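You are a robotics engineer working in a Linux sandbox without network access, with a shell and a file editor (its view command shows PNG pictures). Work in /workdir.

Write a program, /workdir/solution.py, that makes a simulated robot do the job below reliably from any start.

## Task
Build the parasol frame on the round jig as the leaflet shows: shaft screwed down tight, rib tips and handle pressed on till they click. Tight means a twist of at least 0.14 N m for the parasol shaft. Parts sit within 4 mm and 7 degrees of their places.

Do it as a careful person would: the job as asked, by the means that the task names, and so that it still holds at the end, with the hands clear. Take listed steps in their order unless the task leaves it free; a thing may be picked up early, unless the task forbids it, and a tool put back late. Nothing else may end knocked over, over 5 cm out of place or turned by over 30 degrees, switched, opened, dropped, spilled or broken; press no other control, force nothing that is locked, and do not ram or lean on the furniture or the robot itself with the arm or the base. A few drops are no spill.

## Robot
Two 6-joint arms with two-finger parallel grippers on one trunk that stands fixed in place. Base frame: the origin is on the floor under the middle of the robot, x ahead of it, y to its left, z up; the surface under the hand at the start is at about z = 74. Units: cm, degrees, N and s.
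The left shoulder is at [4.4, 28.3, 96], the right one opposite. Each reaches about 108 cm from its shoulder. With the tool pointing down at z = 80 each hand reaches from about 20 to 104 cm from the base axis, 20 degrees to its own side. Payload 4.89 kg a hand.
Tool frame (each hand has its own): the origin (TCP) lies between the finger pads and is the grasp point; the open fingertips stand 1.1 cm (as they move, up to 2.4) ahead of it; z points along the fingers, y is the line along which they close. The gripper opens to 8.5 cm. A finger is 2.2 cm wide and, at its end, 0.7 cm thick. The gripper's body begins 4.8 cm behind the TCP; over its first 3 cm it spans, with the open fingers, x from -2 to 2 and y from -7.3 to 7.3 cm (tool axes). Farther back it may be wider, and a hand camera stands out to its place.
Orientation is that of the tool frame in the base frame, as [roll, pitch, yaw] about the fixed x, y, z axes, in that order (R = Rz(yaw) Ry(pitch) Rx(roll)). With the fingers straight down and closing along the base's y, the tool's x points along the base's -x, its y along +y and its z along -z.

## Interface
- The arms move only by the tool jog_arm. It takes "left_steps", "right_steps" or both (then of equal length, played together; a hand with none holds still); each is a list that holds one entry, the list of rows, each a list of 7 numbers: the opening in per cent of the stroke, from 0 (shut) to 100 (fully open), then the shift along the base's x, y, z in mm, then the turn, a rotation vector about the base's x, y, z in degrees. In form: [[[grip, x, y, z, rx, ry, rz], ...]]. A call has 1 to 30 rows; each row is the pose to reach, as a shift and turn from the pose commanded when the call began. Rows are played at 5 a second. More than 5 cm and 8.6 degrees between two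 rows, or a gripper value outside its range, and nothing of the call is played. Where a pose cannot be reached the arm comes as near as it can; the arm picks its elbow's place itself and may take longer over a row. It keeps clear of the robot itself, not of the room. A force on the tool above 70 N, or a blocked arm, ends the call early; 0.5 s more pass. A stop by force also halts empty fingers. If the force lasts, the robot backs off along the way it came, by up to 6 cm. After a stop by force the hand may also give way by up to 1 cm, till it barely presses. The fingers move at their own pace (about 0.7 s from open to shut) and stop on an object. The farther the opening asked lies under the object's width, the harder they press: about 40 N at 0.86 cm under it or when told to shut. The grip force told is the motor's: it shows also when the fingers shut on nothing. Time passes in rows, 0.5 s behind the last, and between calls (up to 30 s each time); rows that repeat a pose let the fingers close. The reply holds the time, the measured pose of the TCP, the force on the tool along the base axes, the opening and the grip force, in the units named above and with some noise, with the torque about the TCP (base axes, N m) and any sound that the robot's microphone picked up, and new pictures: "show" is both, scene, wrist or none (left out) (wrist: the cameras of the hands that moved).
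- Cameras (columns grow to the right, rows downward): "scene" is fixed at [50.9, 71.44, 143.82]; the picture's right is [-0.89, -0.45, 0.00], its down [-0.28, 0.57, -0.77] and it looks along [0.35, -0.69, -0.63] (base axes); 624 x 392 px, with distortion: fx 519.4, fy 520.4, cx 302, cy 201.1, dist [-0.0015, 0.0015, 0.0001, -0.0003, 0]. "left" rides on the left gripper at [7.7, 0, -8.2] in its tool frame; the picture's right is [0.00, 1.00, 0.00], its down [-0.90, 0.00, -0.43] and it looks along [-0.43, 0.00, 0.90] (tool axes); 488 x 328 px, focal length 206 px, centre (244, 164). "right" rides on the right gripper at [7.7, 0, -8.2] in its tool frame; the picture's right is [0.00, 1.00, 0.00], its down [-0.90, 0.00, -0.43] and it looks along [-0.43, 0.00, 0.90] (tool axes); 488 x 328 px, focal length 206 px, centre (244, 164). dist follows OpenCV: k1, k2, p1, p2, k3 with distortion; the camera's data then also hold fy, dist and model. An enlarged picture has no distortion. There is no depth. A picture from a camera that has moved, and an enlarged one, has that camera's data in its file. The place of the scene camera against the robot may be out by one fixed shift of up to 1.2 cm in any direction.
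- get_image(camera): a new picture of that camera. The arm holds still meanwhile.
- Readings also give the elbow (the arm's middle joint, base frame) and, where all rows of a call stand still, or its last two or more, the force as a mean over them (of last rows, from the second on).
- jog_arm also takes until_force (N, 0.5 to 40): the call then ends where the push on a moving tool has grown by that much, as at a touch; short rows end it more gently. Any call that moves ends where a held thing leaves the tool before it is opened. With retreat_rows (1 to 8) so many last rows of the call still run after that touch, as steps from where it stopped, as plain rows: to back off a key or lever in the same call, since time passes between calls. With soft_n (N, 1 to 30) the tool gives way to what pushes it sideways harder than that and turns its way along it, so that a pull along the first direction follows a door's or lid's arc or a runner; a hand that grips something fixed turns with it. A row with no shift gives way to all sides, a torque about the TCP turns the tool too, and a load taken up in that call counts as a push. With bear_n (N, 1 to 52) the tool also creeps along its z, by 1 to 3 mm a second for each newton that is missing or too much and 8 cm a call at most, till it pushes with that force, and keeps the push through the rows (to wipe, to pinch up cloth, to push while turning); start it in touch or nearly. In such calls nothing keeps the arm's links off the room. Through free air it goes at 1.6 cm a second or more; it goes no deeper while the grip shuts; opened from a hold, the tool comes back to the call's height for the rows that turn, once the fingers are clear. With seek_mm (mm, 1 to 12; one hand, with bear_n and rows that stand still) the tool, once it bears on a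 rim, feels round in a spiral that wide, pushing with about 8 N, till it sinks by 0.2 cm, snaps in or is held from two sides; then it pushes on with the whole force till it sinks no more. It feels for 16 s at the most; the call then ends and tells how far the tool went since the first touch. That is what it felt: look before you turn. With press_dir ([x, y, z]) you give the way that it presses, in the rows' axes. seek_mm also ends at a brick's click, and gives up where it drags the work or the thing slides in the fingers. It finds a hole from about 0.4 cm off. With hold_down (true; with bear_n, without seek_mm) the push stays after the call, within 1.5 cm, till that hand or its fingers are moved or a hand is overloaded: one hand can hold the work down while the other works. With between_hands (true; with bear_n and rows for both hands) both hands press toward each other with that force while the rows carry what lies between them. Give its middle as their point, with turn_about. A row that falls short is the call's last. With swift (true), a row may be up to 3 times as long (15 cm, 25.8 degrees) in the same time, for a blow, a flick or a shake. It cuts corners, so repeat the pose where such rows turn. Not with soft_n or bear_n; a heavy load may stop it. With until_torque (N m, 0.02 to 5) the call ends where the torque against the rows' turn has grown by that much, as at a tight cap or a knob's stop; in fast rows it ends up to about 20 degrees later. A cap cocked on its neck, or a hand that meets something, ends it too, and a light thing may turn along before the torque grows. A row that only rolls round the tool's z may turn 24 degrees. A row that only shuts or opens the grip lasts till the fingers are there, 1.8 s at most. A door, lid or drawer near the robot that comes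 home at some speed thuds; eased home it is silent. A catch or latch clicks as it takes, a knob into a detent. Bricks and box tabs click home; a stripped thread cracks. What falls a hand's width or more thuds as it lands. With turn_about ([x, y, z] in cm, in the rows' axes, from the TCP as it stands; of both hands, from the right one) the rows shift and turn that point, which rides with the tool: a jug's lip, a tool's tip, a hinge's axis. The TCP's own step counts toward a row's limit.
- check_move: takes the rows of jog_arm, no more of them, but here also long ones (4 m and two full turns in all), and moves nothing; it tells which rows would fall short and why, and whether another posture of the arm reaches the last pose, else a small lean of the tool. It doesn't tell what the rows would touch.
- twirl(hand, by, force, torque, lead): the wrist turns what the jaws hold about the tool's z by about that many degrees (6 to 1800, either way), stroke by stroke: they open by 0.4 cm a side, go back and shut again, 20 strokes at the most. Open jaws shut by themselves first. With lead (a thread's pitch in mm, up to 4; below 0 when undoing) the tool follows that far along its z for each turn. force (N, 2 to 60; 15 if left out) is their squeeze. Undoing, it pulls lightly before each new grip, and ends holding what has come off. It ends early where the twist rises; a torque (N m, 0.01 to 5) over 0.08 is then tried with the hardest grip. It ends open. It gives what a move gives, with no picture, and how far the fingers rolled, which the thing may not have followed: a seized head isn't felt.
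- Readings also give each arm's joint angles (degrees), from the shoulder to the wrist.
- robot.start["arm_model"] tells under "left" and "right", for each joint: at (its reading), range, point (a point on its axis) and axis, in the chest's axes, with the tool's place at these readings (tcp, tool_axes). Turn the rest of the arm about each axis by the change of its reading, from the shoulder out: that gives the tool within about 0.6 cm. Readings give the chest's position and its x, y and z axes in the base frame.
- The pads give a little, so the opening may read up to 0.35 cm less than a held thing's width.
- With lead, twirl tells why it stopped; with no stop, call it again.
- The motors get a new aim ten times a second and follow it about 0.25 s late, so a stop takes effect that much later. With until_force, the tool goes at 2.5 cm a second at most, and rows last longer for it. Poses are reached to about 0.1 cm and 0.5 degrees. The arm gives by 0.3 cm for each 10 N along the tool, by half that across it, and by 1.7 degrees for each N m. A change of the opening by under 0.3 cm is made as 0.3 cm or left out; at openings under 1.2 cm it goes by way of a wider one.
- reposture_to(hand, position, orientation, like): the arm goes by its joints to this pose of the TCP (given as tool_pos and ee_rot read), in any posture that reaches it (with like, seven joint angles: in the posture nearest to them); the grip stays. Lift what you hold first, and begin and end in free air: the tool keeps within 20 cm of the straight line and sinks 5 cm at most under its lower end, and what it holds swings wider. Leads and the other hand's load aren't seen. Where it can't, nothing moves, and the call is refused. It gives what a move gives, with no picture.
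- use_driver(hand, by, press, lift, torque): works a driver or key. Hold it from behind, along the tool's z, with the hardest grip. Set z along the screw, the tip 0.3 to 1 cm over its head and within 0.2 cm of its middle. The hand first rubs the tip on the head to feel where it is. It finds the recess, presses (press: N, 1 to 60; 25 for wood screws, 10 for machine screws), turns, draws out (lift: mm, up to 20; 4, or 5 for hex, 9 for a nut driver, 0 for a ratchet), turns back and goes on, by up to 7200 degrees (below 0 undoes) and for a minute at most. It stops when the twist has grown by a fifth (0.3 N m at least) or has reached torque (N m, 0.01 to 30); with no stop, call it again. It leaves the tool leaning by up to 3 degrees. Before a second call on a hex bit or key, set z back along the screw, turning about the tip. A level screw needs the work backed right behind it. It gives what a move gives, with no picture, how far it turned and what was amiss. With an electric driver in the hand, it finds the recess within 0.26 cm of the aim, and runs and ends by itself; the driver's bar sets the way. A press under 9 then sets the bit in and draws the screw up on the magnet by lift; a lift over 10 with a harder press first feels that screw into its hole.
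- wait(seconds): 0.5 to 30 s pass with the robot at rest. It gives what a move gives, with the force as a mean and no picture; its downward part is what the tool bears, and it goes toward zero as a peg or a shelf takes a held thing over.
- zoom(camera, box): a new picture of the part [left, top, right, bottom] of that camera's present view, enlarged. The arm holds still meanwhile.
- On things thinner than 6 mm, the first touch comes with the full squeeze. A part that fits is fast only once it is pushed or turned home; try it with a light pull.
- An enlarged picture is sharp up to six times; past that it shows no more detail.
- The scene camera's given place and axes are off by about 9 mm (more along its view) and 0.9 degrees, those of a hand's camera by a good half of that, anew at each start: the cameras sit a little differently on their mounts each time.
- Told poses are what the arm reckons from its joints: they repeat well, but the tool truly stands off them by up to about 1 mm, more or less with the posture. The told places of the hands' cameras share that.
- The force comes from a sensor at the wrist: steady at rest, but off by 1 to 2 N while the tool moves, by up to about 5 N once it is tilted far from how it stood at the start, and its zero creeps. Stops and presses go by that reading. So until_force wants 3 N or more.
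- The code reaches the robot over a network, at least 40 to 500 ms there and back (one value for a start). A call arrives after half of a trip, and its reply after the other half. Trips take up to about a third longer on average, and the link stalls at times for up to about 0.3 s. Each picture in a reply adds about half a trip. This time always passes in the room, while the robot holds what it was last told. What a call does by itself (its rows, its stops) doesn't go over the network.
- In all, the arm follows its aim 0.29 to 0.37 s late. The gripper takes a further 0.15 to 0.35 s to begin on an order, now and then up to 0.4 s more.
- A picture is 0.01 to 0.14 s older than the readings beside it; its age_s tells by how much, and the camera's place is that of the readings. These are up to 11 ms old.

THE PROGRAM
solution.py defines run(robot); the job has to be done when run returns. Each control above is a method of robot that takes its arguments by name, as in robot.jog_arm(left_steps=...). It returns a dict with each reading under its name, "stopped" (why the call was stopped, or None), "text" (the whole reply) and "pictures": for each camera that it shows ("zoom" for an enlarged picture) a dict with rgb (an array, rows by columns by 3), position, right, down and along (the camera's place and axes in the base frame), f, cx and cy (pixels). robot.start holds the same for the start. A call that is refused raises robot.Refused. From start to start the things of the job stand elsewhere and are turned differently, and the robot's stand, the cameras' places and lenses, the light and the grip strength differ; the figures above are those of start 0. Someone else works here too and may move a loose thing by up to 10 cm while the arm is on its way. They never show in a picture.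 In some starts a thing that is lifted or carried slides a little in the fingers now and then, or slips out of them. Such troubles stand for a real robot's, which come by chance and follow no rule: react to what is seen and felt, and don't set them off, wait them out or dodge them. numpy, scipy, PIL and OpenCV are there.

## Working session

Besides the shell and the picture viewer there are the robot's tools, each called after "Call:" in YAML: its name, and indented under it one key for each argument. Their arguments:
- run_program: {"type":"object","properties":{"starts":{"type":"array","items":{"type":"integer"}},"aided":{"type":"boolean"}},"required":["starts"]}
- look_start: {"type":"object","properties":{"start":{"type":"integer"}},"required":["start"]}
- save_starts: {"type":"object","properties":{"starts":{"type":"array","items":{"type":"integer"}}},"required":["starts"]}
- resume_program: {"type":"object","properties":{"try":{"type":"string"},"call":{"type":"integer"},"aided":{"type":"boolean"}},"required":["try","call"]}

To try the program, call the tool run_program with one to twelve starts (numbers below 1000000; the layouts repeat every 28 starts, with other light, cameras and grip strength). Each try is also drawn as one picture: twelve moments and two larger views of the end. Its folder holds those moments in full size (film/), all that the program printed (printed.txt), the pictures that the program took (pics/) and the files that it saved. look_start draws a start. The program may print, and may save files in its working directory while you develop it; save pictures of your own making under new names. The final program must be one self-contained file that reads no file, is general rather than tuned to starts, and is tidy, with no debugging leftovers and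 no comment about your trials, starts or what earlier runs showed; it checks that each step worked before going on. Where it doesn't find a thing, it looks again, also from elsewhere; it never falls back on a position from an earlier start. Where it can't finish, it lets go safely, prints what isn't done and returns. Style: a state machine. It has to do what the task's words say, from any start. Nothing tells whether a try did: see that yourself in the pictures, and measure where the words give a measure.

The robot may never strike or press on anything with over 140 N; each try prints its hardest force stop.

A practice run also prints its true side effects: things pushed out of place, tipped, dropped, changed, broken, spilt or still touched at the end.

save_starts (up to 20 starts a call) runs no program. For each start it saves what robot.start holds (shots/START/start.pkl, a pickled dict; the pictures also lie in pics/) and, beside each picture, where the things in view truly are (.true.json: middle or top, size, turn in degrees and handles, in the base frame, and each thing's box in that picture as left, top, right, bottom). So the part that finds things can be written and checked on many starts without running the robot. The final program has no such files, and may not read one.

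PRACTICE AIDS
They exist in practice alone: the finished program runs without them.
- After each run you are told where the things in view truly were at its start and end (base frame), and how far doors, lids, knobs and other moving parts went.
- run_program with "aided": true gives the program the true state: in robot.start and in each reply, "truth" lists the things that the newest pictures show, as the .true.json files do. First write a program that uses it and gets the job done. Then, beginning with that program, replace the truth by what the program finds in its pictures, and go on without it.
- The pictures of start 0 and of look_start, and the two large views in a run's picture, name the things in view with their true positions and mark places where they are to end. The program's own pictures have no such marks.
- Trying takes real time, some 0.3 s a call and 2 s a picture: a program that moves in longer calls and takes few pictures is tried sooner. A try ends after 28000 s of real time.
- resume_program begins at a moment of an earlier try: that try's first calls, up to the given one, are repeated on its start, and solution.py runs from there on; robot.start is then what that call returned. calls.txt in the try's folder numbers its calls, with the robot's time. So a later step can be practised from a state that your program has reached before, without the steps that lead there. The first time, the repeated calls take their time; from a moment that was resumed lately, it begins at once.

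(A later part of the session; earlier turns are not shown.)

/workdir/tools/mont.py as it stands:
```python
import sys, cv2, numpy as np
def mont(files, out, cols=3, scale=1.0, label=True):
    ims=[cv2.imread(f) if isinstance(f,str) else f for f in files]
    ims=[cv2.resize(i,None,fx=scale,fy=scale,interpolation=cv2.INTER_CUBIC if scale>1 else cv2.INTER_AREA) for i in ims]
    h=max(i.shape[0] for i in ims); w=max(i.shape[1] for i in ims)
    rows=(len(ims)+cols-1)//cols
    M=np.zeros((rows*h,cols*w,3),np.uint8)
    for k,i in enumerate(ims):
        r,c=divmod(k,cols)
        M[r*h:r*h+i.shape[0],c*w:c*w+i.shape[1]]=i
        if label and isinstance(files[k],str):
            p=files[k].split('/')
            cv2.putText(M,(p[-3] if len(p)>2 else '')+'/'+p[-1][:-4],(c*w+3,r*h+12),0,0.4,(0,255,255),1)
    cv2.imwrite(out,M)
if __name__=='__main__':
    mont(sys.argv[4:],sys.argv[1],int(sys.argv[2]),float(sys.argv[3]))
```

```bash
cd /workdir && cat src/k_job.py; cat dev/log.py dev/j1.py dev/fault.py
```

```text
# ---------------------------------------------------------------- the job

SETBACKS_PER_PART = 8
MEETING_X = 77.0


class State(Enum):
    ORIENT = auto()
    SURVEY = auto()
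    MAKE_ROOM = auto()
    PLAN = auto()
    PICK = auto()
    SET_DOWN = auto()
    OFFER = auto()
    INSERT = auto()
    PRESS = auto()
    CHECK = auto()
    SCREW = auto()
    TURN = auto()
    NUDGE = auto()
    RECOVER = auto()
    FINISH = auto()


class Job:
    """The state machine: each state is a method that does one step and returns the next state."""

    def __init__(self, robot):
        self.cell = Cell(robot)
        self.jig = Seat(JIG)
        self.crown = Seat(CROWN, self.jig, FORKS[0] @ shift(z=1.6), 1.8, spacing=0.03, swivel=3)
        self.ribs = [Seat(RIB, self.jig, fork @ shift(RIB_PIN[0] + 0.1, 0, RIB_PIN[1]), 1.2) for fork in FORKS]
        self.shaft = Seat(SHAFT, self.crown, shift(z=4.3), 1.3, short=0.45)
        self.steps = [[self.crown], self.ribs, [Seat(KEEPER, self.crown, shift(z=3.4), 2.2)], [self.shaft],
                      [Seat(RUNNER, self.shaft, shift(z=4), 11)],
                      [Seat(HANDLE, self.shaft, shift(z=12.6), 2.4, short=0.3, push=60)],
                      [Seat(TIP, rib, RIB_END, SPIGOT, short=0.72, push=35) for rib in self.ribs]]
        self.roomy, self.tight, self.setbacks = False, False, 0
        self.viewpoints = []
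        self.leg = self.part = self.lost_at = None

    def run(self):
        state = State.ORIENT
        while state is not State.FINISH:
            try:
                state = getattr(self, state.name.lower())()
            except (Trouble, self.cell.robot.Refused) as trouble:
                print(f"{state.name}: {trouble}")
                self.setbacks += 1
                state = State.RECOVER if self.setbacks < SETBACKS_PER_PART else State.FINISH
        self.finish()

    @property
    def fitted(self):
        return [seat.part for step in self.steps for seat in step if seat.part]

    @property
    def empty_seats(self):
        """The empty seats of the first unfinished step, the farthest first."""
        seats = next((empty for step in self.steps if (empty := [seat for seat in step if not seat.part])), [])
        return sorted(seats, key=lambda seat: -apply(seat.pose, seat.kind.middle)[0])

    @property
    def loose(self):
        """The parts for the empty seats."""
        kinds = {seat.kind for seat in self.empty_seats}
        return [thing for thing in self.cell.things if thing.kind in kinds and thing not in self.fitted]

    def orient(self):
        self.jig.part = orient(self.cell, min(3 * self.setbacks, 8))
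        return State.SURVEY

    def survey(self):
        self.viewpoints = survey(self.cell, self.jig.part, self.fitted, self.viewpoints, self.empty_seats, self.lost_at)
        for seat, part in itertools.product(self.empty_seats, self.loose):
            if seat.holds(part.pose, self.cell.clicks):
                self.accept(seat, part)
        return State.PLAN if self.roomy else State.MAKE_ROOM

    def accept(self, seat, part):
        part.pose = seat.pose @ turn(Z, heading((inv(seat.pose) @ part.pose)[:3, 0]))
        seat.part, self.setbacks = part, 0

    def make_room(self):
        """The leaflet may stand so close that the far rib tips cannot be put on; it is then slid back a little."""
        tips = np.vstack([carried(TIP, self.jig.part.pose @ rib.offset @ RIB_END @ shift(z=SPIGOT)) for rib in self.ribs])
        self.roomy = True
        for leaflet in (thing for thing in self.cell.things if thing.kind is LEAFLET):
            if gaps(leaflet.solids, tips[:, :3], tips[:, 3]).min() < 1.6 and push_back(self.cell, leaflet):
                return State.SURVEY
        return State.PLAN

    def whereabouts(self, part):
        ways = [seat.place.way_out for seat in self.empty_seats if seat.guides(part.pose)]
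        ways += [PASSING_WAY for arm in self.cell.arms if arm.load is part]
        return Place(part.pose, *ways[:1], owner=part)

    def plan(self):
        """Chooses the next part, and the arm and grasp for its next leg. Parts that lie on others go first."""
        cell = self.cell
        if self.shaft.part and not self.tight:
            return State.SCREW
        if not self.empty_seats:
            return State.FINISH
        kind, starts, goals = self.empty_seats[0].kind, [], [seat.place for seat in self.empty_seats]
        if not cell.holder:
            if len(self.loose) < (len(goals) if self.setbacks < 2 else 1):
                raise Trouble(f"a {kind.name} is not in sight")
            strays = [part for part in self.loose if part.stray]
            starts = [self.whereabouts(part) for part in strays[:1] or self.loose]
        if kind is not RIB:
            legs = (Planner(cell, kind, starts, stopovers(cell, kind), [goal]).first_leg for goal in goals)
            self.leg = next(filter(None, legs), None)
        elif starts:
            self.leg = self.plan_rib(starts, goals)
        else:
            self.leg = Planner(cell, RIB, [], [], goals).first_leg
            if self.leg is None:
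                return State.OFFER
        if self.leg:
            return self.delivery() if cell.holder else State.PICK
        if starts and not Planner(cell, kind, starts, [], starts).first_leg:
            self.part = starts[0].owner
            return State.NUDGE
        if starts and kind is TIP and origin(goals[0].pose)[0] > self.jig.part.middle[0] + 5:
            return State.TURN
        raise Trouble(f"no grasp brings the {kind.name} to its place")

    def plan_rib(self, starts, goals):
        """A hard seat may be reached by way of an easy one. A rib that reaches none is lifted to be passed on."""
        start, goal = hardest_pair(self.cell, RIB, starts, goals)
        spares = [Place(rib.part.pose, owner=rib.part, cost=5 * HANDLING_COST) for rib in self.ribs if rib.part]
        upright = not start.owner.stray and angle_between(start.pose[:3, 2], Z) < 20
        return (Planner(self.cell, RIB, [start] + (spares if upright else []), goals, [goal]).first_leg
                or Planner(self.cell, RIB, [start], [], [start]).first_leg)

    def replan(self):
        self.setbacks += 0.25
        return State.PLAN if self.setbacks < SETBACKS_PER_PART else State.FINISH

    def delivery(self):
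        owner = self.leg.end.owner
        return State.SET_DOWN if owner is None else State.INSERT if isinstance(owner, Seat) else State.OFFER

    def pick(self):
        """Looks at the part once more from close by, takes it and lifts it."""
        arm, grasp, start, _ = self.leg
        self.part = part = start.owner
        arm.other.park()
        arm.opening = grasp.station.width + PLAY
        arm.travel(start.pose @ grasp.pose @ shift(z=-APPROACH))
        part.pose = start.pose
        if not arm.other.load:
            view = arm.picture(close_up(part, apply(start.pose, origin(grasp.station.pose)), 7))
            guess = match(part.kind, start.pose, RESTING, [view], self.cell.scenery(part), drift=0)
            if guess.support < 0.5:
                raise Trouble(f"the {part.kind.name} is not where it was seen")
            part.pose = guess.pose
            if not within(guess.pose @ grasp.pose, start.pose @ grasp.pose, 0.5, 8):
                return self.replan()
        take(arm, part, grasp, part.pose @ grasp.pose)
        part.stray = False
        for rib in self.ribs:
            rib.part = None if rib.part is part else rib.part
        if arm.other.load:
            let_go(arm.other)
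        draw_out(arm, start.way_out)
        return self.delivery()

    def set_down(self):
        """Lowers the held part till it touches the table, and lets go."""
        arm, _, _, end = self.leg
        arm.other.park()
        arm.travel(frame(end.way_out) @ end.pose @ inv(arm.hold))
        check_hold(arm)
        target = end.pose @ inv(arm.hold)
        if not arm.line(shift(z=0.6) @ target, step=0.45, until_force=TOUCH + 1):
            arm.line(shift(z=-0.6) @ target, step=0.08, until_force=TOUCH)
        check_hold(arm)
        self.part.pose[2, 3] = end.pose[2, 3]
        let_go(arm)
        return State.PLAN

    def offer(self):
        """Holds a rib out to the other hand, which can bring it to its seat."""
        arm = self.cell.holder
        _, y, level = origin(self.jig.part.pose)
        plan_offer(arm, [MEETING_X, y / 2, level + 14], [seat.place for seat in self.empty_seats])
        arm.other.park()
        arm.park()
        check_hold(arm)
        points = apply(self.part.pose, RIB.points)
        own = arm.picture(points)
        avoid = [unit(self.part.middle - origin(own.pose)), self.part.pose[:3, 0]]
        measure_hold(arm, [own, arm.other.watch(points, self.cell.scenery(self.part) + arm.solids, avoid)])
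        self.part.stray = True
        return self.replan()

    def align(self, arm, seat, trust):
        """Measures, with both hand cameras, how the part sits in the fingers and how the things that take it stand."""
        part, is_rib = arm.load, arm.load.kind is RIB
        marks = list(dict.fromkeys(mark.part for mark in (self.jig, self.crown, seat.base) if mark.part))
        points = close_up(part, origin(part.pose), 9 if is_rib else 4)
        points = np.vstack([points - depth * seat.axis for depth in (0, 1.5, 0 if is_rib else 3.5)])
        own = arm.picture(points)
        ray = unit(points.mean(0) - origin(own.pose))
        avoid = [ray, 0.7 * np.cross(ray, arm.pose[:3, 1]), 0.6 * seat.axis, is_rib * part.pose[:3, 0]]
        other = arm.other.watch(points, self.cell.scenery(part, *marks) + grown(arm.solids, 0.15), avoid)
        measure_hold(arm, [own, other], marks, trust)

    def insert(self):
        """Brings the part before its seat and leads it in, trying a little aside if it catches."""
        arm, _, _, end = self.leg
        seat = end.owner
        spin, planned = inv(seat.pose) @ seat.kind.spun_like(seat.pose, end.pose), arm.hold
        arm.other.park()
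        arm.travel(frame(end.way_out) @ end.pose @ inv(arm.hold))
        for attempt in range(7):
            check_hold(arm)
            if attempt % 3 == 0:
                self.align(arm, seat, 0.04 if attempt % 2 == 0 else -0.04)
                if not within(inv(arm.hold), inv(planned), 1.2, 7):
                    return self.replan()
            target = seat.trial(attempt, int(self.setbacks)) @ spin @ inv(arm.hold)
            arm.settle(frame(end.way_out) @ target)
            self.cell.clicks = 0
            if feel_in(arm, seat, target):
                return State.PRESS if seat.push else State.CHECK
            draw_out(arm, end.way_out - seat.height(self.part.pose) * seat.axis)
        self.cell.mishaps.append(target)
        raise Trouble(f"the {seat.kind.name} does not go in")

    def look(self):
        """Views of the part from where both hands are."""
        points = close_up(self.part, origin(self.part.pose), 15)
        return [arm.picture(points) for arm in self.cell.arms]

    def press(self):
        """Presses the part on. If no click is heard, it is let go only if it is seen to be home."""
        arm, _, _, end = self.leg
        press_home(arm, end.owner)
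        if not self.cell.clicks:
            check_hold(arm)
            try:
                measure_hold(arm, self.look(), trust=0)
                if not end.owner.holds(self.part.pose, False):
                    raise Trouble(f"the {self.part.kind.name} has not clicked")
            except Trouble:
                draw_out(arm, end.way_out)
                raise
        return State.CHECK

    def check(self):
        """Lets go, and sees with both cameras that the part stays in its seat."""
        arm, seat, part = self.leg.arm, self.leg.end.owner, self.part
        let_go(arm)
        guess = Guess(part.kind, part.pose, (0.3, 0.3, 0.3, 1.5, 1.5, 1.5), around=self.cell.scenery(part))
        refine([guess], self.look(), 0.5, drift=0.08)
        if guess.support < 0.45 or not seat.holds(guess.pose, self.cell.clicks):
            raise Trouble(f"the {part.kind.name} is not seen in its place")
        part.pose = guess.pose
        self.accept(seat, part)
        return State.PLAN

    def screw(self):
        run_down(self.cell, self.shaft.part)
        felt = tighten(self.cell, self.shaft.part)
        if felt < NEEDED_TWIST + 0.03:
            raise Trouble(f"the shaft took a twist of only {felt:.2f} N m")
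        self.tight = True
        return State.PLAN

    def turn(self):
        """Brings a rib whose end is out of reach round to the side."""
        turn_frame(self.cell, self.shaft.part, [self.jig.part] + self.fitted)
        self.setbacks += 1
        return self.replan()

    def nudge(self):
        """Pushes a part that the fingers cannot get round, and looks for it anew."""
        if not push_free(self.cell, self.part):
            raise Trouble(f"no hand reaches the {self.part.kind.name}")
        self.setbacks += 0.5
        return State.RECOVER if self.setbacks < SETBACKS_PER_PART else State.FINISH

    def recover(self):
        """Gets the hands free. A part that is still held is planned for anew, any other is looked for."""
        if self.part and self.part not in self.fitted:
            self.lost_at = self.part.middle
        for arm in self.cell.arms:
            arm.offer = None
            if arm.gripping != bool(arm.load):
                arm.load = None
                arm.grip(arm.width + PLAY)
            back_off(arm)
        if self.cell.holder:
            return State.PLAN
        return State.SURVEY if self.jig.part else State.ORIENT

    def put_away(self):
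        """Sets down a part that is still held: on the bare table if it can, else on what is under it."""
        if arm := self.cell.holder:
            self.leg = Planner(self.cell, self.part.kind, [], [], stopovers(self.cell, self.part.kind)).first_leg
            if self.leg:
                return self.set_down()
            arm.line(shift(z=self.cell.table[0][2] - origin(arm.pose)[2]) @ arm.pose, step=0.45, until_force=TOUCH)
            let_go(arm)

    def finish(self):
        for step in (self.recover, self.put_away, self.cell.left.park, self.cell.right.park):
            try:
                step()
            except (Trouble, self.cell.robot.Refused) as trouble:
                print(trouble)
        missing = [seat.kind.name for step in self.steps for seat in step if not seat.part]
        missing += [] if self.tight else ["tightening the shaft"]
        print("Not done: " + ", ".join(missing) if missing else "The parasol frame is built.")


def run(robot):
    Job(robot).run()
import pickle,time,traceback
np.set_printoptions(precision=2,suppress=True,linewidth=200)
LOG=[]; TAG=['']; TRUTH={}; EXTRA={}
def six(M): return np.r_[origin(M),rotation_vector(M[:3,:3])]
_call=Cell.call
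def call(self,control,**a):
    r=_call(self,control,**a)
    if r.get('pictures') and control in('zoom','get_image'):
        p=list(r['pictures'].values())[0]; arm=getattr(self,a['camera'])
        LOG.append(dict({k:v for k,v in p.items() if k!='rgb'},call=NCALL[0],tag=TAG[0],side=a['camera'],read={k:v for k,v in self.readings.items() if k not in('pictures','text','arm_model')},
                        lens=(arm.lens.mount,arm.lens.scale,arm.lens.gain),things=[(t.kind.name,t.pose.copy()) for t in self.things]))
        with open(f'img{(len(LOG)-1)//150}.bin','ab') as f:
            b=cv2.imencode('.jpg',p['rgb'],[cv2.IMWRITE_JPEG_QUALITY,98,cv2.IMWRITE_JPEG_SAMPLING_FACTOR,cv2.IMWRITE_JPEG_SAMPLING_FACTOR_444])[1].tobytes()
            LOG[-1]['img']=(f.name,f.tell(),len(b)); f.write(b)
    return r
Cell.call=call
def dump(robot):
    pickle.dump(dict(log=LOG,start=robot.start,**EXTRA),open('log.pkl','wb'))
import base64,zlib
NCALL=[0]; SNAPS={}; TRACE=[]
def note(*a):
    TRACE.append(' '.join(str(x) for x in a))
_call2=Cell.call
def call2(self,control,**a):
    NCALL[0]+=1
    r=_call2(self,control,**a)
    if control=='jog_arm':
        s='left' if 'left_steps' in a else 'right'
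        note('    ',NCALL[0],s[0],len(a[s+'_steps'][0]),'uf' if 'until_force' in a else '',r[s+'_tool_pos'],'F',r[s+'_wrist_force'],'M',r[s+'_moment'],'w',r[s+'_gripper_width'],r[s+'_grip_force'],r.get('heard') or '',(r['stopped'] or '')[:70])
    elif LOG:
        LOG[-1]['truth']=r.get('truth'); note('    ',NCALL[0],control,a.get('camera'),'pic',len(LOG)-1)
    return r
Cell.call=call2
_refine=refine
def refine(guesses,views,*a,**k):
    before=[g.pose for g in guesses]; _refine(guesses,views,*a,**k)
    if TAG[0] not in('orient','survey'):
        for g,b in zip(guesses,before): note('  fit',g.kind.name,'sup %.2f seen %.2f'%(g.support,g.seen),'d',six(inv(b)@g.pose))
        if LOG: LOG[-1].setdefault('fits',[]).append([(g.kind.name,g.pose) for g in guesses])
def snap(job):
    c=job.cell; seats=[job.jig]+[s for st in job.steps for s in st]
    return dict(things=[(t.kind.name,t.pose.tolist()) for t in c.things],seats=[c.things.index(s.part) if s.part in c.things else None for s in seats],tight=job.tight,
        table=np.array(c.table).tolist(),lens=[(a.lens.mount.tolist(),float(a.lens.scale),a.lens.gain.tolist(),a.opening,a.camera.tolist(),float(a.first_view.told_focal)) for a in c.arms])
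def restore(robot,S):
    global table_corners
    robot.start['pictures']={s:robot.get_image(camera=s)['pictures'][s] for s in('left','right')}; NCALL[0]+=2
    job=Job(robot); c=job.cell; K={k.name:k for k in(JIG,*INVENTORY)}
    c.things=[Thing(K[n],np.array(p)) for n,p in S['things']]; job.tight=S['tight']
    for s,i in zip([job.jig]+[s for st in job.steps for s in st],S['seats']): s.part=None if i is None else c.things[i]
    for a,l in zip(c.arms,S['lens']): a.lens.mount,a.lens.scale,a.lens.gain,a.opening=np.array(l[0]),l[1],np.array(l[2]),l[3]
    tc=table_corners; table_corners=lambda v,l:tuple(np.array(S['table'])); furnish(c,None,S['table'][0][2]); table_corners=tc
    job.orient=lambda:State.PLAN; job.roomy=True
    return job
def wrap(name):
    f=getattr(Job,name)
    def g(self):
        TAG[0]=name
        if name=='plan' and not any(a.load for a in self.cell.arms): SNAPS[NCALL[0]]=snap(self)
        note(name.upper(),'call',NCALL[0],'t',self.cell.readings['t'])
        if name in('survey','plan'): EXTRA['snaps']=SNAPS; dump(self.cell.robot); open('trace.txt','w').write('\n'.join(TRACE))
        try: r=f(self)
        except Exception as e: note('  !!',e); raise
        if name in("plan","offer") and r in(State.PICK,State.INSERT,State.SET_DOWN):
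            arm,gr,st,en=self.leg; note('  leg',arm.side,(st.owner if st else self.part).kind.name,'w',gr.station.width,'c',gr.cost,'lean',st and lean(st.pose@gr.pose).round(),lean(en.pose@gr.pose).round(),st and origin(st.pose),origin(en.pose))
        return r
    setattr(Job,name,g)
for s in State: wrap(s.name.lower())
RESUME=None
def run(robot):
    try:
        if RESUME: NCALL[0]=RESUME[0]
        job=restore(robot,RESUME[1]) if RESUME else Job(robot)
        job.run(); print('t',job.cell.readings['t'],'calls',NCALL[0],'cpu',round(time.process_time()),'MB',__import__('resource').getrusage(0).ru_maxrss//1000)
    except Exception: print(traceback.format_exc()[-900:])
    finally:
        EXTRA['snaps']=SNAPS; dump(robot); open('trace.txt','w').write('\n'.join(TRACE))
_find=Search.find
def find(self,kind,seats=(),spot=None):
    t=_find(self,kind,seats,spot)
    if t is None or (spot is not None and not any(norm(origin(h.pose@b)-origin(t.pose))<1 for h in self.things for b in h.kind.berths.get(kind,[]))): note('  found',kind.name,t and (t.middle,'stray' if t.stray else 'flat',angle_between(t.pose[:3,2],Z).round()))
    return t
Search.find=find
_mh=measure_hold
def measure_hold(arm,views,*a,**k):
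    b=arm.load.pose; n=len(TRACE)
    try: _mh(arm,views,*a,**k)
    finally:
        own=[x for x in TRACE[n:] if x.startswith('  fit '+arm.load.kind.name+' sup')]; rest=TRACE[n+1:TRACE.index(own[1],n+1)]; TRACE[n:]=[own[0]]+rest+[own[1],own[-1]]
    note('  hold d',six(inv(b)@arm.load.pose)); LOG[-1]['fits']=LOG[-1]['fits'][:2]+[[(arm.load.kind.name,arm.load.pose)]+[(m.kind.name,m.pose) for m in (a[0] if a else [])]]
CHANCE={'rib':.35,'crown':.4,'keeper disc':.6,'shaft':.5,'runner':.5,'handle':.35,'rib tip':.17}
FAULT=dict(armed=False,rng=None,last=-1)
_follow=Arm.follow
def follow(self,way):
    if self.load and FAULT['armed']:
        FAULT['armed']=False; nodes=np.vstack([self.joints,way]); s=np.r_[0,np.cumsum(norm(np.diff(nodes,axis=0)*JOINT_LEVER,axis=1))]
        at=s[-1]*np.clip(FAULT['rng'].uniform(-.05,1.05),.001,.999); k=np.searchsorted(s,at)
        _follow(self,list(nodes[1:k])+[np.array([np.interp(at,s,c) for c in nodes.T])])
        print('inject',self.load.kind.name,self.load.middle.round(),NCALL[0]); self.grip(self.width+1.6); self.jog([self.pose]*5)
        raise Trouble('-')
    return _follow(self,way)
Arm.follow=follow
_pick=Job.pick
def pick_(self):
    FAULT['rng']=FAULT['rng'] or np.random.default_rng(int(1e6*self.jig.part.pose[0,3]))
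    r=_pick(self)
    if r is not State.PLAN and FAULT['last']!=len(self.fitted) and FAULT['rng'].random()<CHANCE[self.part.kind.name]: FAULT['armed']=True; FAULT['last']=len(self.fitted)
    return r
Job.pick=pick_
```

```bash
cd /workdir && (time python tools/kin.py all 3 | tail -8) 2>&1 | cut -c1-200 & cd /workdir && (python tools/kin.py all 8 | tail -8) 2>&1 | cut -c1-200; wait; cat tools/mk.sh; cat tmp/f2.py; cat dev/off.py; ls runs/020_start59 runs/020_start64
```

```text
The parasol frame is built.
== 8 jig [87.  1.] t=931 cpu=84 rown:r2 10>10 e40 83 | rib:l2 30>30 e37 -90 | rib:l2 30>30 e38 30 | rib:l2 20>20 e32 -30 | rib:l2 10>10 e43 90 | rib:l2 0>0 e39 -150 | rib:l3 0>0 e51 150 | disc:r0 10>1
The parasol frame is built.
== 3 jig [82.  1.] t=922 cpu=97 rown:r1 23>20 e63 -6 | rib:l2 10>10 e75 150 | rib:l2 10>10 e34 -30 | rib:l2 10>10 e39 30 | rib:l2 10>10 e39 -90 | rib:l2 0>0 e53 90 | rib:l2 0>0 e54 -150 | disc:r0 0>0 

real	1m37.407s
user	1m44.649s
sys	0m1.175s
#!/bin/bash
# usage: mk.sh files...  -> solution.py
cd /workdir; rm -f solution.py; for f in "$@"; do cat $f >> solution.py; echo -e "\n" >> solution.py; done; python3 -m py_compile solution.py && echo built
exec(open('/workdir/dev/off.py').read())
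for run in sys.argv[2:]:
    D,V=load(run); L=D['log']
    ends=[i for i in range(len(L)-1) if L[i]['tag']=='survey' and L[i+1]['tag']!='survey']; e=ends[-1]
    views=V[e-17:e+1]; things=V[e+1].things; jig=things[0]; table=table_corners(views,jig.pose[2,3]); Search.berths=lambda s,k:[]
    for n in sys.argv[1].split(','):
        c=[t for t in things if t.kind.name==n]
        for t in c[:1]+c[3:4]:
            t0=time.time(); S=Search(views,table,[x for x in things if x is not t]); g=S.find(t.kind,[],t.middle+[3,-4,0]); M=frame(t.kind.middle)
            print(run,n,g and (g.stray,np.r_[difference(t.kind.spun_like(g.pose,t.pose)@M,t.pose@M)].round(1)),'%.0fs'%(time.time()-t0),flush=True)
import glob,pickle,sys,time,json
for f in sorted(glob.glob('/workdir/src/*.py')): exec(compile(open(f).read(),f,'exec'))
sys.path.insert(0,'/workdir/tools')
from mont import mont
np.set_printoptions(precision=2,suppress=True,linewidth=200)
KINDS={k.name:k for k in (JIG,*INVENTORY)}
class Lazy:
    def __init__(s,run,D): s.run,s.D=run,D
    def __len__(s): return len(s.D['log'])
    def __getitem__(s,i):
        if isinstance(i,slice): return [s[j] for j in range(*i.indices(len(s)))]
        D=s.D; l=dict(D['log'][i])
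        if 'img' in l:
            n,a,b=l['img']; f=open(f'/workdir/runs/{s.run}/{n}','rb'); f.seek(a); l['rgb']=cv2.imdecode(np.frombuffer(f.read(b),'u1'),1)
        elif 'rgb' not in l: l['rgb']=np.zeros((328,488,3),'u1')
        class Rb: start=dict(D['start'],**l['read'])
        c=Cell(Rb); v=View(l,Lens(*l['lens']),c.left.solids+c.right.solids); v.tag=l['tag']; v.side=l['side']; v.read=l['read']; v.cell=c; v.call=l.get('call'); v.truth=l.get('truth')
        v.things=[Thing(KINDS[n],p) for n,p in l['things'] if n in KINDS]; return v
def load(run):
    D=pickle.load(open(f'/workdir/runs/{run}/log.pkl','rb')); return D,Lazy(run,D)
def show(v,gs=(),s=1,reach=.2,label=''):
    im=cv2.resize((255*np.clip(v.rgb[...,::-1]/230,0,1)**.8).astype('u1'),None,fx=s,fy=s,interpolation=cv2.INTER_CUBIC)
    for g in gs:
        if isinstance(g,Thing): g=Guess(g.kind,g.pose,RESTING,around=[x for t in gs if t is not g for x in moved(t.pose,t.kind.solids)])
        P,F,O,_=g.edges(v,np.zeros(3),reach)
        for p,f,o in zip(P,F,O):
            cv2.circle(im,tuple(np.round((v.pixels(p)+.5)*s-.5).astype(int).tolist()),1 if s>1 else 0,(0,255,255) if o==o else (255,0,255),-1)
            if o==o and s>1: cv2.circle(im,tuple(np.round((v.pixels(p+o*f)+.5)*s-.5).astype(int).tolist()),0,(255,255,0))
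    if v.pose[2,1]>0: im=im[::-1,::-1].copy()
    cv2.putText(im,label,(3,14*s),0,.5*s,(255,255,255),s)
    return im
def six(M): return np.r_[origin(M),rotation_vector(M[:3,:3])]
def truths(n):
    T={}
    for f in glob.glob(f'/workdir/shots/{n%28}/pics/*.true.json'):
        for t in json.load(open(f))['things']: T[t['name'],tuple(t['centre'])]=t
    return list(T.values())
runs/020_start59:
calls.txt
film.png
log.pkl
printed.txt
solution.py
trace.txt

runs/020_start64:
calls.txt
film.png
log.pkl
printed.txt
solution.py
trace.txt
```

```bash
cd /workdir && tools/mk.sh src/*.py dev/log.py dev/j1.py && rm -rf runs/01[0-7]_*
```

```text
built
```

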